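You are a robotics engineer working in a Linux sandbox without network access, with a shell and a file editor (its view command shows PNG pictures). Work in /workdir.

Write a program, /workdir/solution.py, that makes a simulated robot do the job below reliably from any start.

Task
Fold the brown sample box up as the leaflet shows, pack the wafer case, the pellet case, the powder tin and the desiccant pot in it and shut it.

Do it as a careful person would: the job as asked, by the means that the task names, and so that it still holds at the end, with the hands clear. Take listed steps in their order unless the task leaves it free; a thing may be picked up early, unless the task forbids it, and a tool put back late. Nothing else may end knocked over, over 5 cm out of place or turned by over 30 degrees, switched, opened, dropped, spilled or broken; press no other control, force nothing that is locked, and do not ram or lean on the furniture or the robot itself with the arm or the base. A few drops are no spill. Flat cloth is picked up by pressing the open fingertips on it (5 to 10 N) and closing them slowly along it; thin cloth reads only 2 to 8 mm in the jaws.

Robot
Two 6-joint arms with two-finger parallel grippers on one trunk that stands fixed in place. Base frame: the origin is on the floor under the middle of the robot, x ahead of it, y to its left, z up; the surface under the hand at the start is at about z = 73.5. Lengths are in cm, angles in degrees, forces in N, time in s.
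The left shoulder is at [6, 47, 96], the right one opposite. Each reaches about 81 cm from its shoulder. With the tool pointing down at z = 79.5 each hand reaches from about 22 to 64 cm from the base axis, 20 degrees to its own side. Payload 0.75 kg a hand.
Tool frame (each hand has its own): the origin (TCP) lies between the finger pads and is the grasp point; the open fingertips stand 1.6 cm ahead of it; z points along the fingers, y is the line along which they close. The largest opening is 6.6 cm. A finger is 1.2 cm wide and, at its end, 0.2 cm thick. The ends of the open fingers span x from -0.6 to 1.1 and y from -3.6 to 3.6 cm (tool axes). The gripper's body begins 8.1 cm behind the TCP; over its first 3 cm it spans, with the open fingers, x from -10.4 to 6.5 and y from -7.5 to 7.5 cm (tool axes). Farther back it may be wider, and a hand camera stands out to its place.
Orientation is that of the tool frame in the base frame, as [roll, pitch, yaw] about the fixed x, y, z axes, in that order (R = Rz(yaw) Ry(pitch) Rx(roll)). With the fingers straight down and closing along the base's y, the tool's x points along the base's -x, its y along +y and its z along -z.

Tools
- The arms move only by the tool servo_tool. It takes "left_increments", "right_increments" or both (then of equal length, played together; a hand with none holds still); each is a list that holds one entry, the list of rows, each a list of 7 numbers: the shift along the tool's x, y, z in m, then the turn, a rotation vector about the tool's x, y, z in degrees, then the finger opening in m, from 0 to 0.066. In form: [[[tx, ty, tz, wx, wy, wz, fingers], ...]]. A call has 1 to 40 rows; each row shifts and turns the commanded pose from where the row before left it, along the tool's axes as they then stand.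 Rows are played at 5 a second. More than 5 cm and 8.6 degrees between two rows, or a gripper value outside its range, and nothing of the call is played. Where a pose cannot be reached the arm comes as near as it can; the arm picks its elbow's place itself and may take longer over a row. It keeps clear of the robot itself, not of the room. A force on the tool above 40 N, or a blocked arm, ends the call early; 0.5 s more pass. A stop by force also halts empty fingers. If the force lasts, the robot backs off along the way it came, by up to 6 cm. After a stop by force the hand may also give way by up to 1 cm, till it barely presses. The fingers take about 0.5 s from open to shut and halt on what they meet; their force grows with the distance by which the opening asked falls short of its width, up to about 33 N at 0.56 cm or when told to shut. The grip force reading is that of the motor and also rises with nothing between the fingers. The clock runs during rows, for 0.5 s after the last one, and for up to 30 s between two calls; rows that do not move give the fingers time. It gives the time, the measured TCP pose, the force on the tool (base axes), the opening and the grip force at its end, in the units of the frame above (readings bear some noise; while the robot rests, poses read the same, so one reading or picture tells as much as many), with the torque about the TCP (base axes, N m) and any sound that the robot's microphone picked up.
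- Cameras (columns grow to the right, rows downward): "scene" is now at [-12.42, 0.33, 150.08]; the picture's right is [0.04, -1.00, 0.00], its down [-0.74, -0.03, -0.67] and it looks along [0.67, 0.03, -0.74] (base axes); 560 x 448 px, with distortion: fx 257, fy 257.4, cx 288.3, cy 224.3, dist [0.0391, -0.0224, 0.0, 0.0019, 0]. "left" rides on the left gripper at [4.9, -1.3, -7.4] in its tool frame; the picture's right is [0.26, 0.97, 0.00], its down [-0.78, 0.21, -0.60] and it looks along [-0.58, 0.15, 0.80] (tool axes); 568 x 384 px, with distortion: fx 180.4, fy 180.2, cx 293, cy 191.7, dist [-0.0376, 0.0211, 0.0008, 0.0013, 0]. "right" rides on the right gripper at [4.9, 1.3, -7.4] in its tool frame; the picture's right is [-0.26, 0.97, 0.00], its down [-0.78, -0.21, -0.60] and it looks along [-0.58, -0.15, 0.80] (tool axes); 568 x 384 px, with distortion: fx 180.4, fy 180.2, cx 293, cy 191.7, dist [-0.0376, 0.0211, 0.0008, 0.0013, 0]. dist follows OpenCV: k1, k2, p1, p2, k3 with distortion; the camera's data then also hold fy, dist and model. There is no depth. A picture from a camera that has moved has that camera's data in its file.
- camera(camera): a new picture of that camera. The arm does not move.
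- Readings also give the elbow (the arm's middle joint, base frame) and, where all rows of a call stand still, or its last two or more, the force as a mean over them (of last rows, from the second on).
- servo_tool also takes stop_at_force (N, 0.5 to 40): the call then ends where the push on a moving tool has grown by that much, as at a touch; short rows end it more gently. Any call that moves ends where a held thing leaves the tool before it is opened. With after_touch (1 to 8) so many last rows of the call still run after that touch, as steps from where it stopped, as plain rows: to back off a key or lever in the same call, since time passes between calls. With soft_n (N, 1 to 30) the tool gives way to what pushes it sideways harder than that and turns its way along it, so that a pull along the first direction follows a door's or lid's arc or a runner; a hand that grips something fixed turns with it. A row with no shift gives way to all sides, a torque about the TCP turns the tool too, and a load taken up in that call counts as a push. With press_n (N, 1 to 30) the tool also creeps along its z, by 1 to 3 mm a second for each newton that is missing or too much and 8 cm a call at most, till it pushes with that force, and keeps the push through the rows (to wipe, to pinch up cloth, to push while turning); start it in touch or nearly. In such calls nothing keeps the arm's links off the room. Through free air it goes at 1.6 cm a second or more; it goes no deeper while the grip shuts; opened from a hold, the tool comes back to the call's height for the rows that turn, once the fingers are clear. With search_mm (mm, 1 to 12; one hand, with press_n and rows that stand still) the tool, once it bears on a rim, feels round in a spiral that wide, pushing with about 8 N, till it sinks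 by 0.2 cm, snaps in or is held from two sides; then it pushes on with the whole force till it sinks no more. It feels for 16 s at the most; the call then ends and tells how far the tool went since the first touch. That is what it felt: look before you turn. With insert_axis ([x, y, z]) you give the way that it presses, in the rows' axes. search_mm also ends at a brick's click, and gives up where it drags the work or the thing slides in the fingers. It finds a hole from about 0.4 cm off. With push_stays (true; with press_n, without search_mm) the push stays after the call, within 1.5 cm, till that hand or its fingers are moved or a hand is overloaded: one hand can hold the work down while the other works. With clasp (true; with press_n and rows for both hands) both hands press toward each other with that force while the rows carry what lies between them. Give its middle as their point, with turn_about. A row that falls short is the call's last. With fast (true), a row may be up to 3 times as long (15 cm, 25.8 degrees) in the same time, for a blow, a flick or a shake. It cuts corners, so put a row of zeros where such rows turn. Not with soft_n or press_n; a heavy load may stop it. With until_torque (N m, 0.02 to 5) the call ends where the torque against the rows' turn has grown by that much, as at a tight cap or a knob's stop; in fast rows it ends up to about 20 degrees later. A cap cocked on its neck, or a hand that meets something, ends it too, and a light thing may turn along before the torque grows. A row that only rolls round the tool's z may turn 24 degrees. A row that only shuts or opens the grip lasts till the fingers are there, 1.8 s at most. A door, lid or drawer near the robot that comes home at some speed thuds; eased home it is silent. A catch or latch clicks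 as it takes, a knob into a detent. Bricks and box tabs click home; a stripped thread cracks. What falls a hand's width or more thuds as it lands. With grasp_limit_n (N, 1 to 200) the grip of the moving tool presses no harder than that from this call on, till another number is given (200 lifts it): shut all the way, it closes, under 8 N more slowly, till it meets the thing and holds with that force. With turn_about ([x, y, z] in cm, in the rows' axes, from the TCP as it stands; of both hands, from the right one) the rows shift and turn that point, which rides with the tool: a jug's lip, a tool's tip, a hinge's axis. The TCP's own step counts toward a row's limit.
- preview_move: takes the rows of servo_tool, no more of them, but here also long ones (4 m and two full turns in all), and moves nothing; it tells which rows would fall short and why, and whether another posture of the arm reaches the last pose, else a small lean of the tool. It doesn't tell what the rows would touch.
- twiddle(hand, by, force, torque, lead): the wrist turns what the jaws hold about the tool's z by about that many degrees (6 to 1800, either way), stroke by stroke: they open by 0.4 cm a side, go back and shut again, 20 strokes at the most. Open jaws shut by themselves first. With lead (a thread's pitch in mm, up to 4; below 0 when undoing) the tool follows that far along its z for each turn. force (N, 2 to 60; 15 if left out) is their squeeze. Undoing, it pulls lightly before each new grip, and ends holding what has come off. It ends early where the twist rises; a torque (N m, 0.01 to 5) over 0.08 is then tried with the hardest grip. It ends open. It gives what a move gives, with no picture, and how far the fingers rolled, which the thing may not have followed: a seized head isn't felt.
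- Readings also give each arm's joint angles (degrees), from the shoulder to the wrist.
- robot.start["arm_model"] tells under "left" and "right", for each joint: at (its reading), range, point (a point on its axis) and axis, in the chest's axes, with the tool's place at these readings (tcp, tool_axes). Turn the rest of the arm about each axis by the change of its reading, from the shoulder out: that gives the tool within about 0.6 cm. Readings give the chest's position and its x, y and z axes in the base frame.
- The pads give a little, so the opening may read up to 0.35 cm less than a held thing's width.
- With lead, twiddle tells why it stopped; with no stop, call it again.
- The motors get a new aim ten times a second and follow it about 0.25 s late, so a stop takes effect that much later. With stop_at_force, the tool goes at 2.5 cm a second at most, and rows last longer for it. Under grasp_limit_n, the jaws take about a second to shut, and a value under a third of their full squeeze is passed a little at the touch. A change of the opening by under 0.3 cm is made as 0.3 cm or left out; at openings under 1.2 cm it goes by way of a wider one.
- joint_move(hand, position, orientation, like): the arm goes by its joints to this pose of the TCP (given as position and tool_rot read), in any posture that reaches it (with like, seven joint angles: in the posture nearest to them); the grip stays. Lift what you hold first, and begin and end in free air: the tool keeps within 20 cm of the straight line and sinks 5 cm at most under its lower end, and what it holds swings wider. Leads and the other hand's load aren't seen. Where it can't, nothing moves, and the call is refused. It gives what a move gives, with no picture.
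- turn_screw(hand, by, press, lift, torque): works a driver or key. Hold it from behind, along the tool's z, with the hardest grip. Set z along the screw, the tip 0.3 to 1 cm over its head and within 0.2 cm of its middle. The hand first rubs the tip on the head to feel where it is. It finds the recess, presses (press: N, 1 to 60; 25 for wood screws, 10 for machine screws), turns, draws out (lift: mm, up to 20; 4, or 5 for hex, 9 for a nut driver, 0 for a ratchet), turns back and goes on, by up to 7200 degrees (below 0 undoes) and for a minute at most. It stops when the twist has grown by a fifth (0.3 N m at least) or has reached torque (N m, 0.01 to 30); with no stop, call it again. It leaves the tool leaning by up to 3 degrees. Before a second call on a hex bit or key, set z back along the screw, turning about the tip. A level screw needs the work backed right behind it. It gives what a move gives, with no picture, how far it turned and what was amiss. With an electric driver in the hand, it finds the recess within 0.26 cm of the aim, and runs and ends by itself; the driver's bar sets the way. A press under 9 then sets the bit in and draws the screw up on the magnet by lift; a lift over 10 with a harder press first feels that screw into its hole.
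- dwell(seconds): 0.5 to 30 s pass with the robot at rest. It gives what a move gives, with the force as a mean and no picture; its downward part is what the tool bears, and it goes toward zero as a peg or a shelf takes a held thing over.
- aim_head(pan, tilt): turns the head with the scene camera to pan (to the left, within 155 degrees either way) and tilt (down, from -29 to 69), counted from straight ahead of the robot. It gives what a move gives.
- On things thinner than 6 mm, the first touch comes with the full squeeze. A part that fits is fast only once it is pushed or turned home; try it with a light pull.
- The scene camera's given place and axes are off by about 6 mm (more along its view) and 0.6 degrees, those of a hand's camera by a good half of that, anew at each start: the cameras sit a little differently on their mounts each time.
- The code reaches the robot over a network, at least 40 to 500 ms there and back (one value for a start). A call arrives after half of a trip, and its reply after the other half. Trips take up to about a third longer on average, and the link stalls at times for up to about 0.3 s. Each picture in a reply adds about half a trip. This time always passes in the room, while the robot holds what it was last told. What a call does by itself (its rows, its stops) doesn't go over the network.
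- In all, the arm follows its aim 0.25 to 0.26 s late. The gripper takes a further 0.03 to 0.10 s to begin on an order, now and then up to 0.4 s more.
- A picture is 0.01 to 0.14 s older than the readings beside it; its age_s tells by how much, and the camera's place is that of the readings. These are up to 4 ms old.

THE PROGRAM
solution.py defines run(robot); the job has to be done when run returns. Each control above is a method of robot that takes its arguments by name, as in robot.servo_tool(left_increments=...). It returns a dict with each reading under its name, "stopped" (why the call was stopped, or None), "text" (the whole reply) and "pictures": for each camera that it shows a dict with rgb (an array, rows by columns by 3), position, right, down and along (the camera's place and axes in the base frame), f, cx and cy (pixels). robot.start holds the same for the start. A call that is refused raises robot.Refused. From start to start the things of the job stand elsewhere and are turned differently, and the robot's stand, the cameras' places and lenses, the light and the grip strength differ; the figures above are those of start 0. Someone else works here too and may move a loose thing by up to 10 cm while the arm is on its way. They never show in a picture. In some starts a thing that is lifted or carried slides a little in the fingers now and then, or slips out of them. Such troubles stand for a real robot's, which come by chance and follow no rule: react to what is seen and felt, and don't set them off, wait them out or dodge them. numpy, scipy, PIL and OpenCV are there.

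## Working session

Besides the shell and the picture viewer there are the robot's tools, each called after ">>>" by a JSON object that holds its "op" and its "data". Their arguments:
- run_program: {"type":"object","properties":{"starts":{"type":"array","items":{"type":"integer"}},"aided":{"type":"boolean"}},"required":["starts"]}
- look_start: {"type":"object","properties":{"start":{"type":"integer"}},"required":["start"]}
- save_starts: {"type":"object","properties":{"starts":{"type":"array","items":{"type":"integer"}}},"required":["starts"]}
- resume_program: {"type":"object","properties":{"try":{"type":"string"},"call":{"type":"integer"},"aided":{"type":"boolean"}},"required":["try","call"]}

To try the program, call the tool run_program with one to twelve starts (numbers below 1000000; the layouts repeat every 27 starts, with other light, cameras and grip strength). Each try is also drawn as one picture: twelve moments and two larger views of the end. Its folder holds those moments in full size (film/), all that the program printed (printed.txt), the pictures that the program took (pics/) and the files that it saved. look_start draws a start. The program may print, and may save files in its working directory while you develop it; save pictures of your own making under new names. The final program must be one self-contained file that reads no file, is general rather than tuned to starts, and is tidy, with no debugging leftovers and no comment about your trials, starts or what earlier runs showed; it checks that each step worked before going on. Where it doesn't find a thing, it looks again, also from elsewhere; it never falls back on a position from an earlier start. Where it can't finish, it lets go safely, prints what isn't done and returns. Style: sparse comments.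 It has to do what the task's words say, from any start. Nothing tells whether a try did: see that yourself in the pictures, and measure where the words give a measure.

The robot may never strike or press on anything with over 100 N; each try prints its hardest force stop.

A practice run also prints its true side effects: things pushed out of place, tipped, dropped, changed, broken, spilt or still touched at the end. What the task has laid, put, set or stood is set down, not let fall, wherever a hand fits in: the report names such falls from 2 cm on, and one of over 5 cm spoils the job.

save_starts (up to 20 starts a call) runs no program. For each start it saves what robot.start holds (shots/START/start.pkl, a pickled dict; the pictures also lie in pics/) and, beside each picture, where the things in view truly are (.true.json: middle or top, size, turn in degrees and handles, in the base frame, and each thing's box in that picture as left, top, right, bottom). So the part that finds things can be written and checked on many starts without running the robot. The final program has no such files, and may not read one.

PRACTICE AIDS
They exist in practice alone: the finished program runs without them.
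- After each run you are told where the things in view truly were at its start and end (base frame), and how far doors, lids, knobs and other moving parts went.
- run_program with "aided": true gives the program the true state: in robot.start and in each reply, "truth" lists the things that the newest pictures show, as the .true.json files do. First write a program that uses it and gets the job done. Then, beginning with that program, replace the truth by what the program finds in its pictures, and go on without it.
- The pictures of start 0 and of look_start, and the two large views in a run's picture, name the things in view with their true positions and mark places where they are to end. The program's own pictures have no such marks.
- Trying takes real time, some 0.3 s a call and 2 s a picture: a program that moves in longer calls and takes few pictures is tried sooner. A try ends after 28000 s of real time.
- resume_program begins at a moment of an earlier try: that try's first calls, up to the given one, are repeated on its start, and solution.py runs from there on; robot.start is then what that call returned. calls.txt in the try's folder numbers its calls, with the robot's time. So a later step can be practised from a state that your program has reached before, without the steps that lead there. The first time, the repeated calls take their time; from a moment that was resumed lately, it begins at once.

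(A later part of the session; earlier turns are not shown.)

```bash
cd /workdir && ls && cat kin.py cam.py lib0.py mk.sh
```

```text
__pycache__
armfit.py
calib.pkl
cam.py
exp1.py
exp2.py
exp3.py
exp4.py
exp5.py
fit0.py
kin.py
kin0.py
lib0.py
mk.sh
mock.py
pics
runs
sheet.py
shots
solution.py
start0
v
import numpy as np
from scipy.spatial.transform import Rotation as Rot
def rx(a):
    c,s=np.cos(np.radians(a)),np.sin(np.radians(a)); return np.array([[1,0,0],[0,c,-s],[0,s,c]])
def ry(a):
    c,s=np.cos(np.radians(a)),np.sin(np.radians(a)); return np.array([[c,0,s],[0,1,0],[-s,0,c]])
def rz(a):
    c,s=np.cos(np.radians(a)),np.sin(np.radians(a)); return np.array([[c,-s,0],[s,c,0],[0,0,1]])
def rpy(a): return rz(a[2])@ry(a[1])@rx(a[0])
SG={'left':-1,'right':1}
UP=np.hypot(5.955,30); OFF=np.degrees(np.arctan2(5.955,30))
def fk(side,q):
    s=SG[side]; q1,q2,_,q3,q4,q5,q6=q
    p=np.array([6,-47*s,96.]); R=rz(s*q1)@ry(q2)
    e=p+R@[5.955,0,30]; R=R@ry(q3)@rz(s*q4)
    w=e+R@[0,0,30]; R=R@ry(q5)@rz(s*q6)
    return w+R@[0,0,19.97],R,e,w
def ik(side,p,R):
    s=SG[side]; w=np.array(p)-19.97*R[:,2]-[6,-47*s,96]
    a=np.degrees(np.arctan2(w[1],w[0])); r=np.hypot(w[0],w[1]); d=np.linalg.norm(w)
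    c=(d*d-UP*UP-900)/(60*UP)
    if abs(c)>1: return None
    el=np.degrees(np.arccos(c))
    q2=np.degrees(np.arctan2(r,w[2]))-np.degrees(np.arctan2(30*np.sin(np.radians(el)),UP+30*c))-OFF
    q3=el+OFF
    M=(rz(a)@ry(q2+q3)).T@R
    q5=np.degrees(np.arccos(np.clip(M[2,2],-1,1))); q4=np.degrees(np.arctan2(M[1,2],M[0,2])); q6=np.degrees(np.arctan2(M[2,1],-M[2,0]))
    return np.array([s*a,q2,0,q3,s*q4,q5,s*q6])
LO=np.array([-175,-104,-1,2,-175,-105,-175]);HI=np.array([175,70,1,178,175,126,175])
def flip(q):
    w=lambda a:(a+360)%360-180
    return np.array([q[0],q[1],0,q[3],w(q[4]),-q[5],w(q[6])])
def margin(side,p,R):
    q=ik(side,p,R)
    if q is None: return -99
    if abs(q[4])>90: q=flip(q)
    m=np.minimum(q-LO,HI-q); m[2]=99; m[3]=q[3]-OFF
    return m.min()
if __name__=='__main__':
    np.set_printoptions(precision=2,suppress=True)
    print(fk('left',[24.74, 6.13, 0.0, 82.97, 0.08, 91.8, 24.56])[:2])
    print(ik('right',[34.15, -9.56, 87.32],rpy([-179.4, -23.4, 179.5])))
    print(ik('left',[41.25, 30.71, 105.68],rpy([179.7, -0.8, 179.8])))
    # reach with tool tilted radially outward at z=75
    for z in (75,79,85):
      for t in (0,15,30,45,60,75,90):
        ok=[r for r in np.arange(15,85,.5) if margin('right',[6+r,-47,z],ry(-t)@rpy([180,0,180]))>3]
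        print(z,t,ok[:1],ok[-1:])
import numpy as np, cv2, json
def load(path):
    c=json.load(open(path+'.json')); c={k:(np.array(v) if isinstance(v,list) else v) for k,v in c.items()}
    c['rgb']=cv2.imread(path+'.png')[:,:,::-1].copy(); return c
def K(c): return np.array([[c['f'],0,c['cx']],[0,c['fy'],c['cy']],[0,0,1.]])
def Rc(c):
    R=np.array([c['right'],c['down'],c['along']],float); u,_,v=np.linalg.svd(R); return u@v
def rays(c,px):
    n=cv2.undistortPoints(np.array(px,float).reshape(-1,1,2),K(c),np.array(c['dist'],float)).reshape(-1,2)
    return np.c_[n,np.ones(len(n))]@Rc(c)
def plane(c,px,z):
    d=rays(c,px); return c['position']+d*((z-c['position'][2])/d[:,2])[:,None]
def proj(c,P):
    X=(np.array(P,float).reshape(-1,3)-c['position'])@Rc(c).T
    x=X[:,0]/X[:,2];y=X[:,1]/X[:,2];r=x*x+y*y;k1,k2,p1,p2,k3=c['dist']
    f=1+k1*r+k2*r*r+k3*r**3
    return np.c_[c['f']*(x*f+2*p1*x*y+p2*(r+2*x*x))+c['cx'],c['fy']*(y*f+p1*(r+2*y*y)+2*p2*x*y)+c['cy']]
def warp(c,o,ex,ey,w,h):
    u,v=np.meshgrid(np.arange(w),np.arange(h))
    P=np.array(o)+u[...,None]*np.array(ex)+v[...,None]*np.array(ey)
    m=proj(c,P.reshape(-1,3)).reshape(h,w,2).astype(np.float32)
    return cv2.remap(c['rgb'],m[...,0],m[...,1],cv2.INTER_CUBIC)
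np.set_printoptions(precision=2, suppress=True, linewidth=200)
DOWN = rpy([180, 0, 180])
STD = ('time','left_','right_','chest','head pan','left joints','right joints')
def extra(o):
    return ' | '.join(l for l in o['text'].split('\n') if not l.startswith(STD))
def tool(zdir, ydir):
    z=np.array(zdir,float); z/=np.linalg.norm(z); y=np.array(ydir,float); y-=z*(y@z); y/=np.linalg.norm(y)
    return np.array([np.cross(y,z),y,z]).T
class Arm:
    def __init__(s, robot, name):
        s.r, s.name = robot, name
        s.sync(robot.start); s.g = robot.start[name+'_finger_gap']; s.g=min(max(s.g,0),6.6); s.read(robot.start)
    def read(s,o):
        s.mp=np.array(o[s.name+'_position'], float); s.mR=rpy(o[s.name+'_tool_rot']); s.F=np.array(o[s.name+'_contact_force'])
    def sync(s, st):
        s.p = np.array(st[s.name+'_position'], float); s.R = rpy(st[s.name+'_tool_rot'])
    def rows(s, p, R, g=None, v=3.0, w=8.0):
        g = s.g if g is None else g
        rv = Rot.from_matrix(s.R.T @ R).as_rotvec(degrees=True)
        n = int(max(1, np.ceil(np.linalg.norm(p-s.p)/v), np.ceil(np.linalg.norm(rv)/w)))
        out = []; d = (p-s.p)/n
        for i in range(n):
            out.append([*(s.R.T@d/100), *(rv/n), g/100])
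            s.R = s.R @ Rot.from_rotvec(rv/n, degrees=True).as_matrix(); s.p = s.p+d
        s.g = g
        return [[float(x) for x in r] for r in out]
    def play(s, rows, **k):
        for i in range(0,len(rows),40):
            o = s.r.servo_tool(**{s.name+'_increments': [rows[i:i+40]]}, **k)
        s.read(o); log(s,o)
        print(o['time'], s.name[0], 'cmd', s.p, 'err', s.mp-s.p, Rot.from_matrix(s.mR@s.R.T).as_rotvec(degrees=True).round(1), 'F', s.F, 'T', o[s.name+'_wrist_torque'], 'gap', o[s.name+'_finger_gap'], 'm %.0f'%margin(s.name,s.p,s.R), o['stopped'] or '', extra(o))
        if 'out of reach' in o['text'] or o['stopped']: s.sync(o)
        return o
    def go(s, p, R=None, g=None, v=3.0, w=8.0, tip=(0,0,0), **k):
        R = s.R if R is None else R
        return s.play(s.rows(np.array(p, float)-R@np.array(tip), R, g, v, w), **k)
    def by(s, d, **k): return s.go(s.p+d, **k)
    def path(s, pts, tip=(0,0,0), v=3.0, w=8.0, **k):
        rows=[]
        for q in pts:
            rows+=s.rows(np.array(q[0],float)-q[1]@np.array(tip), q[1], q[2] if len(q)>2 else None, v, w)
        return s.play(rows, **k)
def show(robot, cam='scene'):
    o=robot.camera(camera=cam)
    t=o.get('truth') or []
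    if isinstance(t,dict): t=t['things']
    print('   TRUTH',cam,*[(x['name'][17:].replace('left ','L').replace('right ','R').replace(' ','')+'=%.0f'%x['now']) if 'now' in x else '%s %s %s'%(x['centre'],x['yaw'],x['tilt']) for x in t if ('now' in x and abs(x['now'])>.45) or x['name']=='brown sample box'])
    return o

import pickle
def log(s,o):
    with open('log.pkl','ab') as f: pickle.dump((s.name,s.p.copy(),s.R.copy(),{k:v for k,v in o.items() if k not in('pictures','text')}),f)
def both(L,R,pl,pr,tl=(0,0,0),tr=(0,0,0),n=8,Rl=None,Rr=None,**k):
    out={}
    for a,p,t,Q in ((L,pl,tl,Rl),(R,pr,tr,Rr)):
        Q=a.R if Q is None else Q
        p=np.array(p,float)-Q@np.array(t); p0=a.p.copy(); R0=a.R.copy(); rv=Rot.from_matrix(R0.T@Q).as_rotvec()
        out[a.name+'_increments']=[sum((a.rows(p0+(p-p0)*(i+1)/n,R0@Rot.from_rotvec(rv*(i+1)/n).as_matrix(),v=99,w=99) for i in range(n)),[])]
    o=L.r.servo_tool(**out,**k)
    for s in (L,R):
        s.read(o); log(s,o); print(o['time'], s.name[0], 'cmd', s.p, 'err', s.mp-s.p,'F',s.F,extra(o))
    return o
#!/bin/bash
(sed '/^if __name__/,$d' kin.py; cat lib0.py "$@") > solution.py; python3 -m py_compile solution.py; date
```

```bash
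cd /workdir && cat fit0.py mock.py sheet.py armfit.py; ls runs; cat exp5.py
```

```text
import numpy as np, cv2, glob, pickle, json
from scipy.spatial.transform import Rotation as Rot
from scipy.optimize import least_squares
from scipy.ndimage import map_coordinates
from cam import *
from kin import rz
np.set_printoptions(precision=2,suppress=True,linewidth=200)
HALF=[(0,-17.7),(3.0,-17.7),(3.1,-18.0),(6.2,-18.0),(6.3,-17.7),(7.8,-17.7),(7.9,-13.15),(12.0,-13.15),(12.9,-11.2),(12.9,-7.35),(13,-7.35),(13,7.35),(12.9,7.35),(12.9,10.7),(12.0,12.6),(7.7,12.6),(9.3,13.6),(10.8,15.2),(11.9,17.5),(11.9,24.4),(7.7,26.0),(7.3,26.75),(6.2,30.7),(0,30.7)]
OUT=np.array(HALF+[(-u,v) for u,v in HALF[::-1]][1:])
def samples(poly,step=.4):
    P=[];N=[]
    for a,b in zip(poly[:-1],poly[1:]):
        L=np.linalg.norm(b-a)
        if L<1: continue
        t=(b-a)/L
        for s in np.arange(.3,L-.25,step): P.append(a+t*s);N.append([t[1],-t[0]])
    return np.array(P),np.array(N)
def brown(rgb):
    f=cv2.GaussianBlur(rgb.astype(np.float32),(0,0),.8); return (f[...,0]-f[...,2])/(f.sum(2)+60), f.mean(2)
def moved(c,x):
    d=dict(c); R=Rot.from_rotvec(x[3:]).as_matrix(); d['position']=c['position']+x[:3]
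    for k in('right','down','along'): d[k]=R@c[k]
    return d
def fit(c,b,yaw):
    P,N=samples(OUT); Q=rz(yaw); W=np.c_[P,np.full(len(P),.25)]@Q.T+[b[0],b[1],73.5]; W2=W+np.c_[N,0*P[:,0]]@Q.T*.1; W3=W+np.c_[-N[:,1],N[:,0],0*P[:,0]]@Q.T*.1
    B,V=brown(c['rgb']); x=np.zeros(6)
    for rad in (30,25,18,12,8,5,3,3):
        d=moved(c,x); p=proj(d,W); t=proj(d,W3)-p; n=np.c_[t[:,1],-t[:,0]]; n/=np.linalg.norm(n,axis=1)[:,None]; n*=np.sign(((proj(d,W2)-p)*n).sum(1))[:,None]
        ok=((W-d['position'])@d['along']>3)&(p[:,0]>3)&(p[:,0]<B.shape[1]-4)&(p[:,1]>3)&(p[:,1]<B.shape[0]-4)
        s=np.arange(-rad-3,rad+3.1,.5); g=p[:,None]+n[:,None]*s[None,:,None]
        b_=map_coordinates(B,[g[...,1],g[...,0]],order=1,mode='nearest'); v=map_coordinates(V,[g[...,1],g[...,0]],order=1,mode='nearest')
        e=(b_[:,4:-8]-b_[:,8:-4])*(v[:,12:]>90)*(v[:,:-12]>80); k=e.argmax(1); ok&=e.max(1)>.04
        tgt=p+n*s[6:-6][k][:,None]
        f=lambda x:np.r_[((proj(moved(c,x),W[ok])-tgt[ok])*n[ok]).sum(1),x[:3]*.5,x[3:]*10]
        r=least_squares(f,x,loss='cauchy',f_scale=max(.7,rad/6)); x=r.x
    return x,ok.sum(),np.median(np.abs(r.fun)),P[ok],r.fun[:-6]
if __name__=='__main__':
  from armfit import recs
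  out=[]
  for s in (23,5,10):
    T=json.load(open(f'shots/{s}/pics/000_scene.true.json'))['things'][0]
    rs=[r for r in recs(f'runs/011_start{s}/log.pkl')][2:]; rs=rs[:12]+rs[13:25]
    fs=[f[:-4] for f in sorted(glob.glob(f'runs/011_start{s}/pics/*.png')) if '000_' not in f and 'scene' not in f]
    acc=[]
    for f,(n,p,R,o) in zip(fs,rs):
        c=load(f); x,cnt,med,_,_=fit(c,T['centre'],T['yaw'])
        from kin import rpy
        Rm=rpy(o[n+'_tool_rot']); tip=np.array(o[n+'_position'])+Rm[:,2]*1.6
        tt=c['position']+x[:3]+Rot.from_rotvec(x[3:]).apply(tip-c['position'])
        print(s,n[0],p,'tip err',tt-tip,'rot',np.degrees(x[3:]),'tool',np.degrees(Rm.T@x[3:]),cnt,round(med,2))
        out.append((s,f,n,o,x,p,R))
  pickle.dump(out,open('calib.pkl','wb'))
import sys,pickle,numpy as np,runpy,os
from kin import *
class Mock:
    class Refused(Exception): pass
    def __init__(s,n):
        s.start=pickle.load(open(f'/workdir/shots/{n}/start.pkl','rb')); s.start['truth']=__import__('json').load(open(f'/workdir/shots/{n}/pics/000_scene.true.json'))['things']
        s.st={a:[np.array(s.start[a+'_position']),rpy(s.start[a+'_tool_rot']),np.array(s.start[a+'_joint angles']),6.6] for a in('left','right')}; s.t=0; s.n=0
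    def reply(s,txt=''):
        o={'time':round(s.t,1),'stopped':None,'text':txt,'pictures':{}}; s.n+=1
        for a,(p,R,q,g) in s.st.items():
            o.update({a+'_position':list(p),a+'_tool_rot':list(Rot.from_matrix(R).as_euler('xyz',degrees=True)),a+'_contact_force':[0,0,0],a+'_wrist_torque':[0,0,0],a+'_finger_gap':g,a+'_grasp_force':0,a+'_joint angles':list(q)})
        return o
    def servo_tool(s,**k):
        txt=''
        for a in s.st:
            rows=k.get(a+'_increments')
            if not rows: continue
            S=s.st[a]; assert len(rows[0])<=40; worst=None
            for r in rows[0]:
                assert np.linalg.norm(r[:3])<=.05 and np.linalg.norm(r[3:6])<=8.6 and 0<=r[6]<=.066001,r
                S[0]=S[0]+S[1]@r[:3]*100; S[1]=S[1]@Rot.from_rotvec(r[3:6],degrees=True).as_matrix(); S[3]=r[6]*100
                q=ik(a,S[0],S[1])
                if q is None: worst='stretched'; continue
                c=[x+360*np.round((S[2]-x)/360) for x in(q,flip(q))]; q=min(c,key=lambda x:np.abs(x-S[2]).sum()); S[2]=q
                m=np.minimum(q-LO,HI-q); m[2]=99; m[3]=q[3]-OFF-8
                if m.min()<2: worst=q.round(0)
            if worst is not None: print('!!!! LIMIT call',s.n+1,a,S[0].round(1),worst)
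            s.t+=len(rows[0])*.2
        s.t+=.7
        return s.reply(txt)
    def camera(s,camera): s.n+=1; return {'pictures':s.start['pictures']}
    def dwell(s,seconds): s.t+=seconds; return s.reply()
    def aim_head(s,**k): return s.reply()
if __name__=='__main__':
    src=os.path.abspath('solution.py'); os.makedirs('/tmp/m',exist_ok=True); os.chdir('/tmp/m')
    m=Mock(int(sys.argv[1])); runpy.run_path(src)['run'](m); print('END',m.t,m.n)
import sys,glob,cv2,numpy as np,os
run=sorted(glob.glob('runs/*'))[-1] if sys.argv[1]=='-' else glob.glob('runs/'+sys.argv[1]+'*')[0]
fs=sorted(glob.glob(run+'/pics/*.png'))
fs=[f for f in fs if not os.path.basename(f).startswith('000')]
sel=eval('fs['+sys.argv[2]+']') if len(sys.argv)>2 else fs
n=int(sys.argv[3]) if len(sys.argv)>3 else 3
ims=[]
for f in sel:
    im=cv2.imread(f)
    if 'scene' in f:
        import cam
        c=cam.load(f[:-4]); u,v=cam.proj(c,[44,2,77])[0]; s=c['f']/257
        M=np.array([[3/s,0,284-u*3/s],[0,3/s,192-v*3/s]]); im=cv2.warpAffine(im,M,(568,384),flags=cv2.INTER_CUBIC)
    else: im=cv2.rotate(im,cv2.ROTATE_180)
    cv2.putText(im,os.path.basename(f)[:-4],(5,20),0,.6,(0,0,255),2); ims.append(im)
while len(ims)%n: ims.append(ims[0]*0)
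cv2.imwrite('v/a.jpg',np.vstack([np.hstack(ims[i:i+n]) for i in range(0,len(ims),n)]),[1,88])
print(run,len(fs))
import pickle,sys,glob
from kin import *
np.set_printoptions(precision=2,suppress=True,linewidth=200)
def recs(f):
    with open(f,'rb') as h:
        while True:
            try: yield pickle.load(h)
            except EOFError: return
IDX=[0,1,3,4,5,6]
def jac(side,q):
    p,R,_,_=fk(side,q); J=[]
    for i in IDX:
        d=np.array(q,float); d[i]+=1e-3; p2,R2,_,_=fk(side,d)
        J.append(np.r_[(p2-p)/100,Rot.from_matrix(R2@R.T).as_rotvec()]/np.radians(1e-3))
    return np.array(J).T
def near(side,p,R,q0):
    q=ik(side,p,R)
    if q is None: return None
    return min([x+360*np.round((q0-x)/360) for x in(q,flip(q))],key=lambda x:np.abs(x-q0).sum())
if __name__=='__main__':
  D=[]
  for f in sys.argv[1:]:
    for n,p,R,o in recs(f):
        q=np.array(o[n+'_joint angles']); qc=near(n,p,R,q)
        if qc is None or np.linalg.norm(p-o[n+'_position'])>2.5 or 'out of reach' in str(o.keys()): continue
        tau=jac(n,q).T@np.r_[o[n+'_contact_force'],o[n+'_wrist_torque']]
        D.append(np.r_[(q-qc)[IDX],tau]); print(n[0],o['time'],(q-qc)[IDX],tau)
  D=np.array(D)
  for j in range(6): print(j,np.polyfit(D[:,j],D[:,6+j],1),np.corrcoef(D[:,j],D[:,6+j])[0,1])
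003_start0
004_start0
005_start23
006_start23
007_start23
008_start23
009_start23
010_start23
011_start10
011_start23
011_start5
def run(robot):
    L, R = Arm(robot, 'left'), Arm(robot, 'right')
    b=[t for t in robot.start['truth'] if t['name']=='brown sample box'][0]['centre']
    L.go([32,45,100],DOWN); R.go([32,-45,100],DOWN); show(robot)
    for A,s in ((L,1),(R,-1)):
        P=[([40,22,84],20,0,0),([45,12,80],0,0,-30),([38,6,86],25,-10,-20),([36,4,79],-15,-20,-40),([42,2,79],-10,-30,-90),([36,0,82],10,-30,-120),
           ([48,14,84],0,20,-100),([50,8,80],-25,-25,-60),([36,10,80],-25,10,30),([34,16,88],10,10,20),([44,18,78],0,0,-70),([40,22,84],20,0,0)]
        for p,a,c,y in P:
            Q=ry(a)@rx(s*c)@rz(s*y)@DOWN
            A.go([p[0],s*p[1],p[2]+1],Q)
            robot.camera(camera=A.name)
        A.go([32,45*s,100],DOWN)
```

View /workdir/start0/pics/000_scene.png

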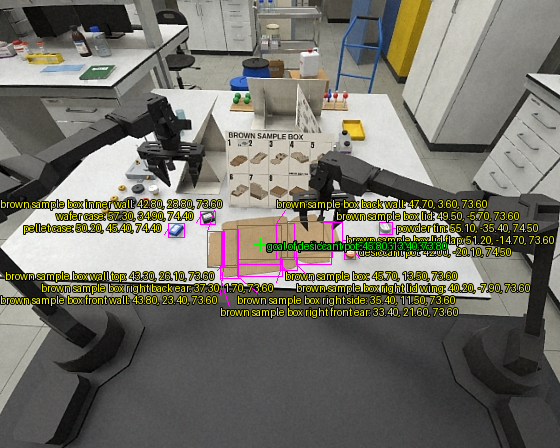

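```bash
cd /workdir && ls v | head -50; ls runs/003_start0/pics runs/011_start23/pics; cat shots/23/pics/000_scene.true.json | head -c 3500
```

```text
a.jpg
a.png
b.png
c.png
runs/003_start0/pics:
000_left.json
000_left.png
000_right.json
000_right.png
000_scene.json
000_scene.png
003_right.json
003_right.png
005_right.json
005_right.png
008_right.json
008_right.png
010_right.json
010_right.png
012_right.json
012_right.png
014_right.json
014_right.png
017_right.json
017_right.png
019_right.json
019_right.png
022_right.json
022_right.png
024_right.json
024_right.png
026_scene.json
026_scene.png

runs/011_start23/pics:
000_left.json
000_left.png
000_right.json
000_right.png
000_scene.json
000_scene.png
004_scene.json
004_scene.png
006_left.json
006_left.png
008_left.json
008_left.png
011_left.json
011_left.png
013_left.json
013_left.png
015_left.json
015_left.png
018_left.json
018_left.png
020_left.json
020_left.png
022_left.json
022_left.png
025_left.json
025_left.png
027_left.json
027_left.png
029_left.json
029_left.png
032_left.json
032_left.png
036_right.json
036_right.png
038_right.json
038_right.png
041_right.json
041_right.png
043_right.json
043_right.png
045_right.json
045_right.png
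048_right.json
048_right.png
050_right.json
050_right.png
052_right.json
052_right.png
055_right.json
055_right.png
057_right.json
057_right.png
060_right.json
060_right.png
062_right.json
062_right.png
{"time_s": 0.0, "things": [{"name": "brown sample box", "centre": [45.5, -1.0, 73.6], "size": [16.3, 15.3, 0.3], "yaw": 0.0, "tilt": 0, "foot_top_z": [73.5, 73.8], "box": [281, 242, 324, 280]}, {"name": "wafer case", "centre": [44.1, 40.0, 74.4], "size": [4.6, 4.6, 1.8], "yaw": 31.0, "tilt": 0, "foot_top_z": [73.5, 75.3], "box": [189, 249, 204, 264]}, {"name": "brown sample box inside", "top": [45.5, -0.8, 73.8], "size": [13.6, 11.6], "yaw": 0.0}, {"name": "pellet case", "centre": [54.7, 34.2, 74.4], "size": [4.8, 3.6, 1.8], "yaw": 41.0, "tilt": 0, "foot_top_z": [73.5, 75.3], "box": [212, 230, 225, 243]}, {"name": "powder tin", "centre": [68.0, -25.0, 74.5], "size": [4.4, 4.4, 2.0], "yaw": -76.0, "tilt": 0, "foot_top_z": [73.5, 75.5]}, {"name": "desiccant pot", "centre": [51.2, -26.5, 74.5], "size": [3.6, 3.6, 2.0], "yaw": 132.0, "tilt": 0, "foot_top_z": [73.5, 75.5], "box": [364, 245, 374, 256]}, {"name": "brown sample box left front ear", "centre": [35.0, -11.3, 73.6], "handles": [[36.0, -13.6, 73.6]], "moves": "turns", "axis": [-1.0, 0.0, 0.0], "pivot": [34.9, -8.4, 73.6], "now": -0.0, "shut_open": [90.0, 0.0], "box": [323, 280, 341, 292]}, {"name": "brown sample box left side", "centre": [35.0, -1.1, 73.6], "moves": "turns", "axis": [0.0, 1.0, 0.0], "pivot": [37.4, -1.0, 73.6], "now": -0.0, "shut_open": [90.0, 0.0], "box": [281, 277, 324, 292]}, {"name": "brown sample box left lid wing", "centre": [35.9, 18.9, 73.6], "handles": [[34.5, 20.0, 73.6]], "moves": "turns", "axis": [0.0, 1.0, 0.0], "pivot": [37.7, 18.6, 73.6], "now": 0.0, "shut_open": [90.0, 0.0], "box": [231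, 274, 267, 285]}, {"name": "brown sample box front wall", "centre": [45.6, -11.1, 73.6], "moves": "turns", "axis": [-1.0, 0.0, 0.0], "pivot": [45.6, -8.7, 73.6], "now": -0.0, "shut_open": [90.0, 0.0], "box": [323, 244, 338, 281]}, {"name": "brown sample box wall top", "centre": [45.6, -13.8, 73.6], "moves": "turns", "axis": [-1.0, 0.0, 0.0], "pivot": [45.6, -13.5, 73.6], "now": -0.0, "shut_open": [90.0, 0.0], "box": [335, 246, 339, 280]}, {"name": "brown sample box lid", "centre": [45.4, 18.6, 73.6], "moves": "turns", "axis": [1.0, 0.0, 0.0], "pivot": [45.5, 11.4, 73.6], "now": 0.0, "shut_open": [90.0, 0.0], "box": [230, 242, 273, 275]}, {"name": "brown sample box inner wall", "centre": [45.6, -16.5, 73.6], "handles": [[45.6, -18.1, 73.6]], "moves": "turns", "axis": [-1.0, 0.0, 0.0], "pivot": [45.6, -14.2, 73.6], "now": 0.0, "shut_open": [90.0, 0.0], "box": [336, 246, 353, 280]}, {"name": "brown sample box left back ear", "centre": [34.9, 9.0, 73.6], "handles": [[35.9, 11.0, 73.6]], "moves": "turns", "axis": [1.0, 0.0, 0.0], "pivot": [34.9, 6.3, 73.6], "now": 0.0, "shut_open": [90.0, 0.0], "box": [266, 277, 282, 288]}, {"name": "brown sample box lid flap", "centre": [45.4, 27.7, 73.6], "handles": [[45.4, 28.9, 73.6]], "moves": "turns", "axis": [1.0, 0.0, 0.0], "pivot": [45.4, 25.7, 73.6], "now": 0.0, "shut_open": [90.0, 0.0], "box": [220, 242, 238, 272]}, {"name": "brown sample box back wall", "centre": [45.5, 9.1, 73.6], "moves": "turns", "axis": [1.0, 0.0, 0.0], "pivot": [45.5, 6.6, 73.6], "now": -0.0, "shut_open": [90.0, 0.0], "box": [268, 242, 285, 277]}]}
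```

```bash
cd /workdir && python3 sheet.py 003 0:6 3 && python3 -c "
import cv2,glob
ims=[cv2.imread(f) for f in sorted(glob.glob('runs/003_start0/pics/0*right.png'))[1:]]
print(len(ims))
"; ls runs/003_start0 runs/003_start0/film; cat runs/011_start23/*.txt | tail -40 | cut -c1-400
```

```text
runs/003_start0 11
10
runs/003_start0:
calls.txt
film
film.png
pics
printed.txt
solution.py

runs/003_start0/film:
00_0s.png
01_0s.png
02_6s.png
03_6s.png
04_11s.png
05_11s.png
06_16s.png
07_16s.png
08_21s.png
09_21s.png
10_21s.png
11_21s.png
43 53.1 s servo_tool
44 53.2 s camera
45 56.3 s servo_tool
46 56.4 s camera
47 58.2 s servo_tool
48 58.3 s camera
49 61.4 s servo_tool
50 61.6 s camera
51 64.3 s servo_tool
52 64.4 s camera
53 67.1 s servo_tool
2.4 l cmd [ 32.  45. 100.] err [ 0.04 -0.02 -0.12] [-0.2  0.3  0.1] F [ 6.1 -0.4  1.6] T [0.07, 0.12, 0.01] gap 6.6 m 48  
5.8 r cmd [ 32. -45. 100.] err [-0.08  0.09 -0.23] [0.9 0.4 0.1] F [4.9 0.7 2.2] T [-0.09, 0.16, 0.03] gap 6.6 m 48  
   TRUTH scene [45.5, -1.0, 73.6] 0.0 0
8.6 l cmd [40. 22. 85.] err [-0.08  0.1   0.26] [-0.2 -0.2 -0.2] F [-5.6  3.9 -0.2] T [0.01, -0.13, -0.03] gap 6.6 m 37  
10.3 l cmd [45. 12. 81.] err [-0.09  0.1   0.35] [-0.1  0.4  0.2] F [-6.4  6.1  1.6] T [0.07, 0.15, 0.04] gap 6.6 m 26  
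11.9 l cmd [38.  6. 87.] err [0.19 0.17 0.19] [ 0.3 -0.7 -0.2] F [-8.7  8.2  0.6] T [0.01, -0.15, 0.03] gap 6.6 m 23  
14.1 l cmd [36.  4. 80.] err [-0.    0.28 -0.98] [0.9 1.  0.2] F [ 4.6 -8.1 -4.9] T [0.0, 0.11, 0.03] gap 6.6 m 37  
16.3 l cmd [42.  2. 80.] err [0.   0.15 0.25] [ 0.3 -0.3  0.1] F [-5.   5.8  2.8] T [-0.02, -0.16, -0.01] gap 6.6 m 29  
17.9 l cmd [36.  0. 83.] err [ 0.01  0.35 -0.7 ] [1.  0.  0.2] F [-1.   2.1 -1.3] T [0.01, -0.2, 0.0] gap 6.6 m 30  
20.1 l cmd [48. 14. 85.] err [ 0.03 -0.13  0.1 ] [-0.6  0.2 -0.1] F [-9.7  8.   0.5] T [-0.13, -0.03, 0.01] gap 6.6 m 14  
22.6 l cmd [50.  8. 81.] err [-0.15  0.18 -1.24] [ 1.2  1.2 -0.4] F [ 7.3 -5.7 -5.1] T [0.08, 0.02, -0.08] gap 6.6 m 31  
26.0 l cmd [36. 10. 81.] err [0.23 0.22 0.08] [ 0.2 -0.1 -0.3] F [-2.8  6.   0.9] T [-0.12, -0.05, -0.14] gap 6.6 m 35  
27.8 l cmd [34. 16. 89.] err [-0.    0.25 -0.92] [ 0.9  0.5 -0.2] F [ 0.3 -0.9 -4. ] T [0.0, -0.11, -0.02] gap 6.6 m 43  
31.0 l cmd [44. 18. 79.] err [-0.08  0.09  0.22] [-0.1  0.2 -0.2] F [-5.5  3.9  1.8] T [0.13, 0.08, -0.03] gap 6.6 m 32  
33.8 l cmd [40. 22. 85.] err [ 0.04 -0.07 -0.76] [ 0.3  0.4 -0.3] F [ 7.8 -4.9 -3.3] T [-0.01, -0.17, 0.0] gap 6.6 m 37  
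36.6 l cmd [ 32.  45. 100.] err [ 0.17 -0.23 -0.12] [-0.8  0.2  0.1] F [ 5.3 -0.2 -0.3] T [-0.04, -0.15, 0.02] gap 6.6 m 48  
39.2 r cmd [ 40. -22.  85.] err [-0.2   0.    0.24] [ 0.7 -0.1  0.3] F [-6.4 -4.4  1. ] T [-0.01, -0.12, -0.02] gap 6.6 m 37  
41.0 r cmd [ 45. -12.  81.] err [-0.38  0.    0.17] [ 0.   0.6 -0.1] F [-6.5 -5.   1.7] T [-0.07, 0.13, -0.02] gap 6.6 m 26  
42.6 r cmd [38. -6. 87.] err [ 0.13 -0.22  0.11] [ 0.  -0.2 -0. ] F [-8.3 -7.3  0.3] T [0.0, -0.18, -0.05] gap 6.6 m 23  
44.8 r cmd [36. -4. 80.] err [-0.1  -0.18 -0.84] [-0.9  1.  -0.3] F [ 5.1  7.1 -3.7] T [-0.07, 0.09, -0.03] gap 6.6 m 37  
47.0 r cmd [42. -2. 80.] err [-0.2  -0.04  0.25] [ 0.2  0.2 -0. ] F [-5.8 -4.8  1.7] T [0.05, -0.18, -0.03] gap 6.6 m 29  
48.6 r cmd [36. -0. 83.] err [ 0.   -0.22 -0.46] [-0.5  0.1 -0.2] F [-3.2 -3.  -0.2] T [0.03, -0.17, 0.0] gap 6.6 m 30  
50.8 r cmd [ 48. -14.  85.] err [-0.25  0.21  0.06] [0.7 0.3 0. ] F [-8.4 -8.7 -0.5] T [0.11, 0.0, 0.0] gap 6.6 m 14  
53.1 r cmd [50. -8. 81.] err [-0.3  -0.02 -1.2 ] [-1.   1.1  0.2] F [ 7.6  5.4 -3.6] T [-0.09, 0.0, 0.03] gap 6.6 m 31  
56.3 r cmd [ 36. -10.  81.] err [ 0.05 -0.23 -0.2 ] [-0.3  0.3  0.3] F [-2.2 -3.4 -0.3] T [0.12, -0.08, 0.11] gap 6.6 m 35  
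58.2 r cmd [ 34. -16.  89.] err [-0.23 -0.11 -0.8 ] [-0.8  0.7  0. ] F [ 0.7  0.5 -4.1] T [0.07, -0.19, 0.04] gap 6.6 m 43  
61.4 r cmd [ 44. -18.  79.] err [-0.28  0.13  0.16] [0.3 0.4 0. ] F [-5.2 -4.   0.6] T [-0.09, 0.06, 0.03] gap 6.6 m 32  
64.3 r cmd [ 40. -22.  85.] err [-0.1   0.18 -0.74] [0.2 0.6 0.5] F [ 7.7  5.  -3.2] T [0.04, -0.2, 0.0] gap 6.6 m 37  
67.1 r cmd [ 32. -45. 100.] err [ 0.19  0.17 -0.32] [ 1.2  0.7 -0.1] F [ 6.1  0.2 -0.2] T [0.06, -0.16, -0.01] gap 6.6 m 48  
```

View /workdir/v/a.jpg

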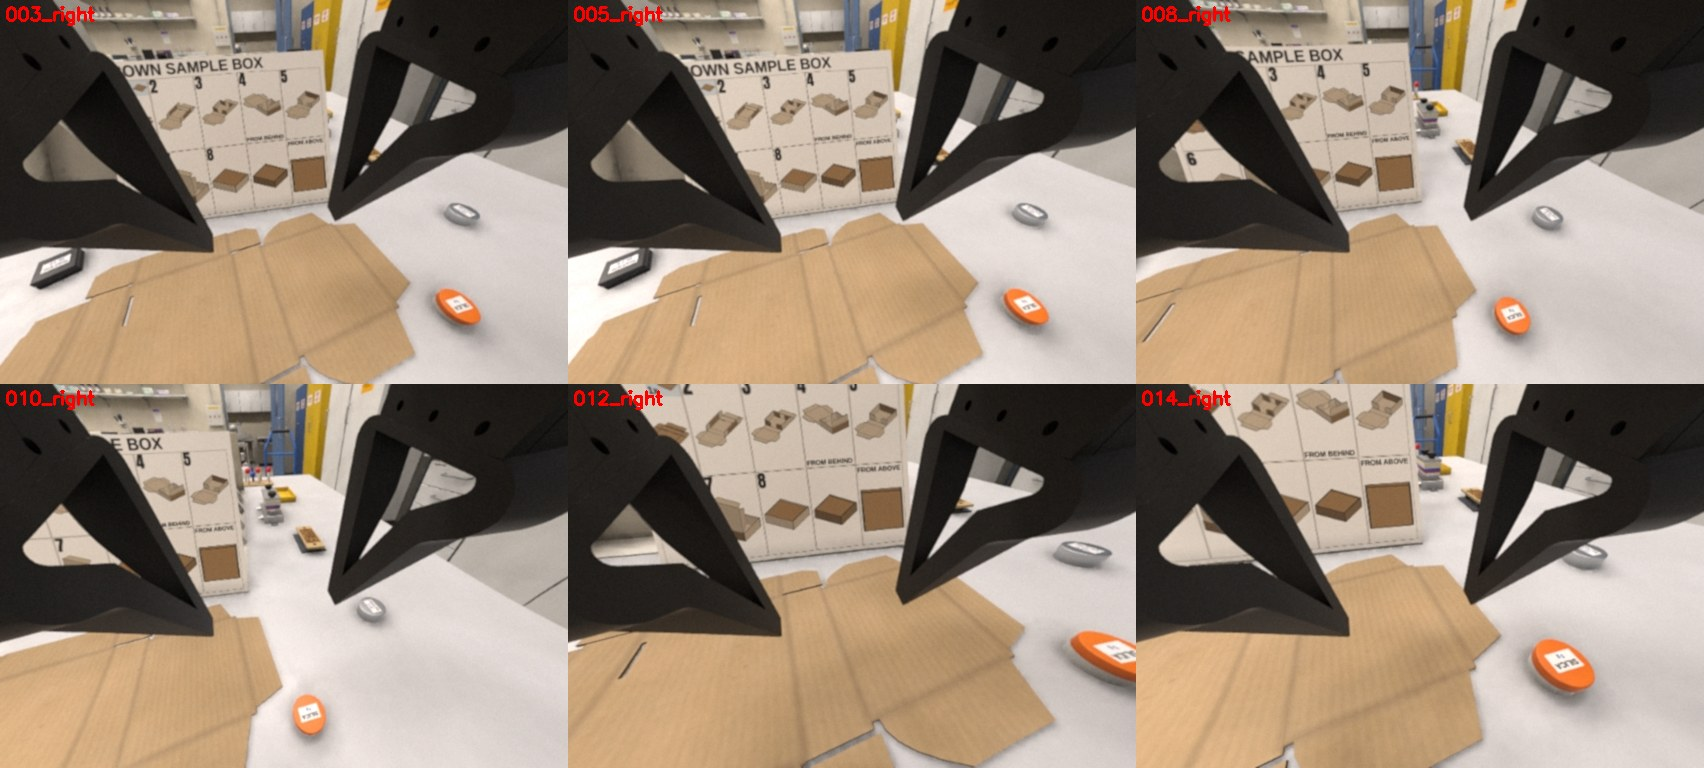

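```bash
cd /workdir && python3 sheet.py 003 6:11 3 && cp v/a.jpg v/b.jpg; python3 -c "
import cv2,glob,numpy as np
ims=[cv2.rotate(cv2.imread(f),cv2.ROTATE_180) for f in ['runs/003_start0/pics/012_right.png','runs/003_start0/pics/014_right.png']]
cv2.imwrite('v/c.png',cv2.resize(ims[0][0:180,70:350],None,fx=5,fy=5,interpolation=cv2.INTER_CUBIC))
"
```

```text
runs/003_start0 11
```

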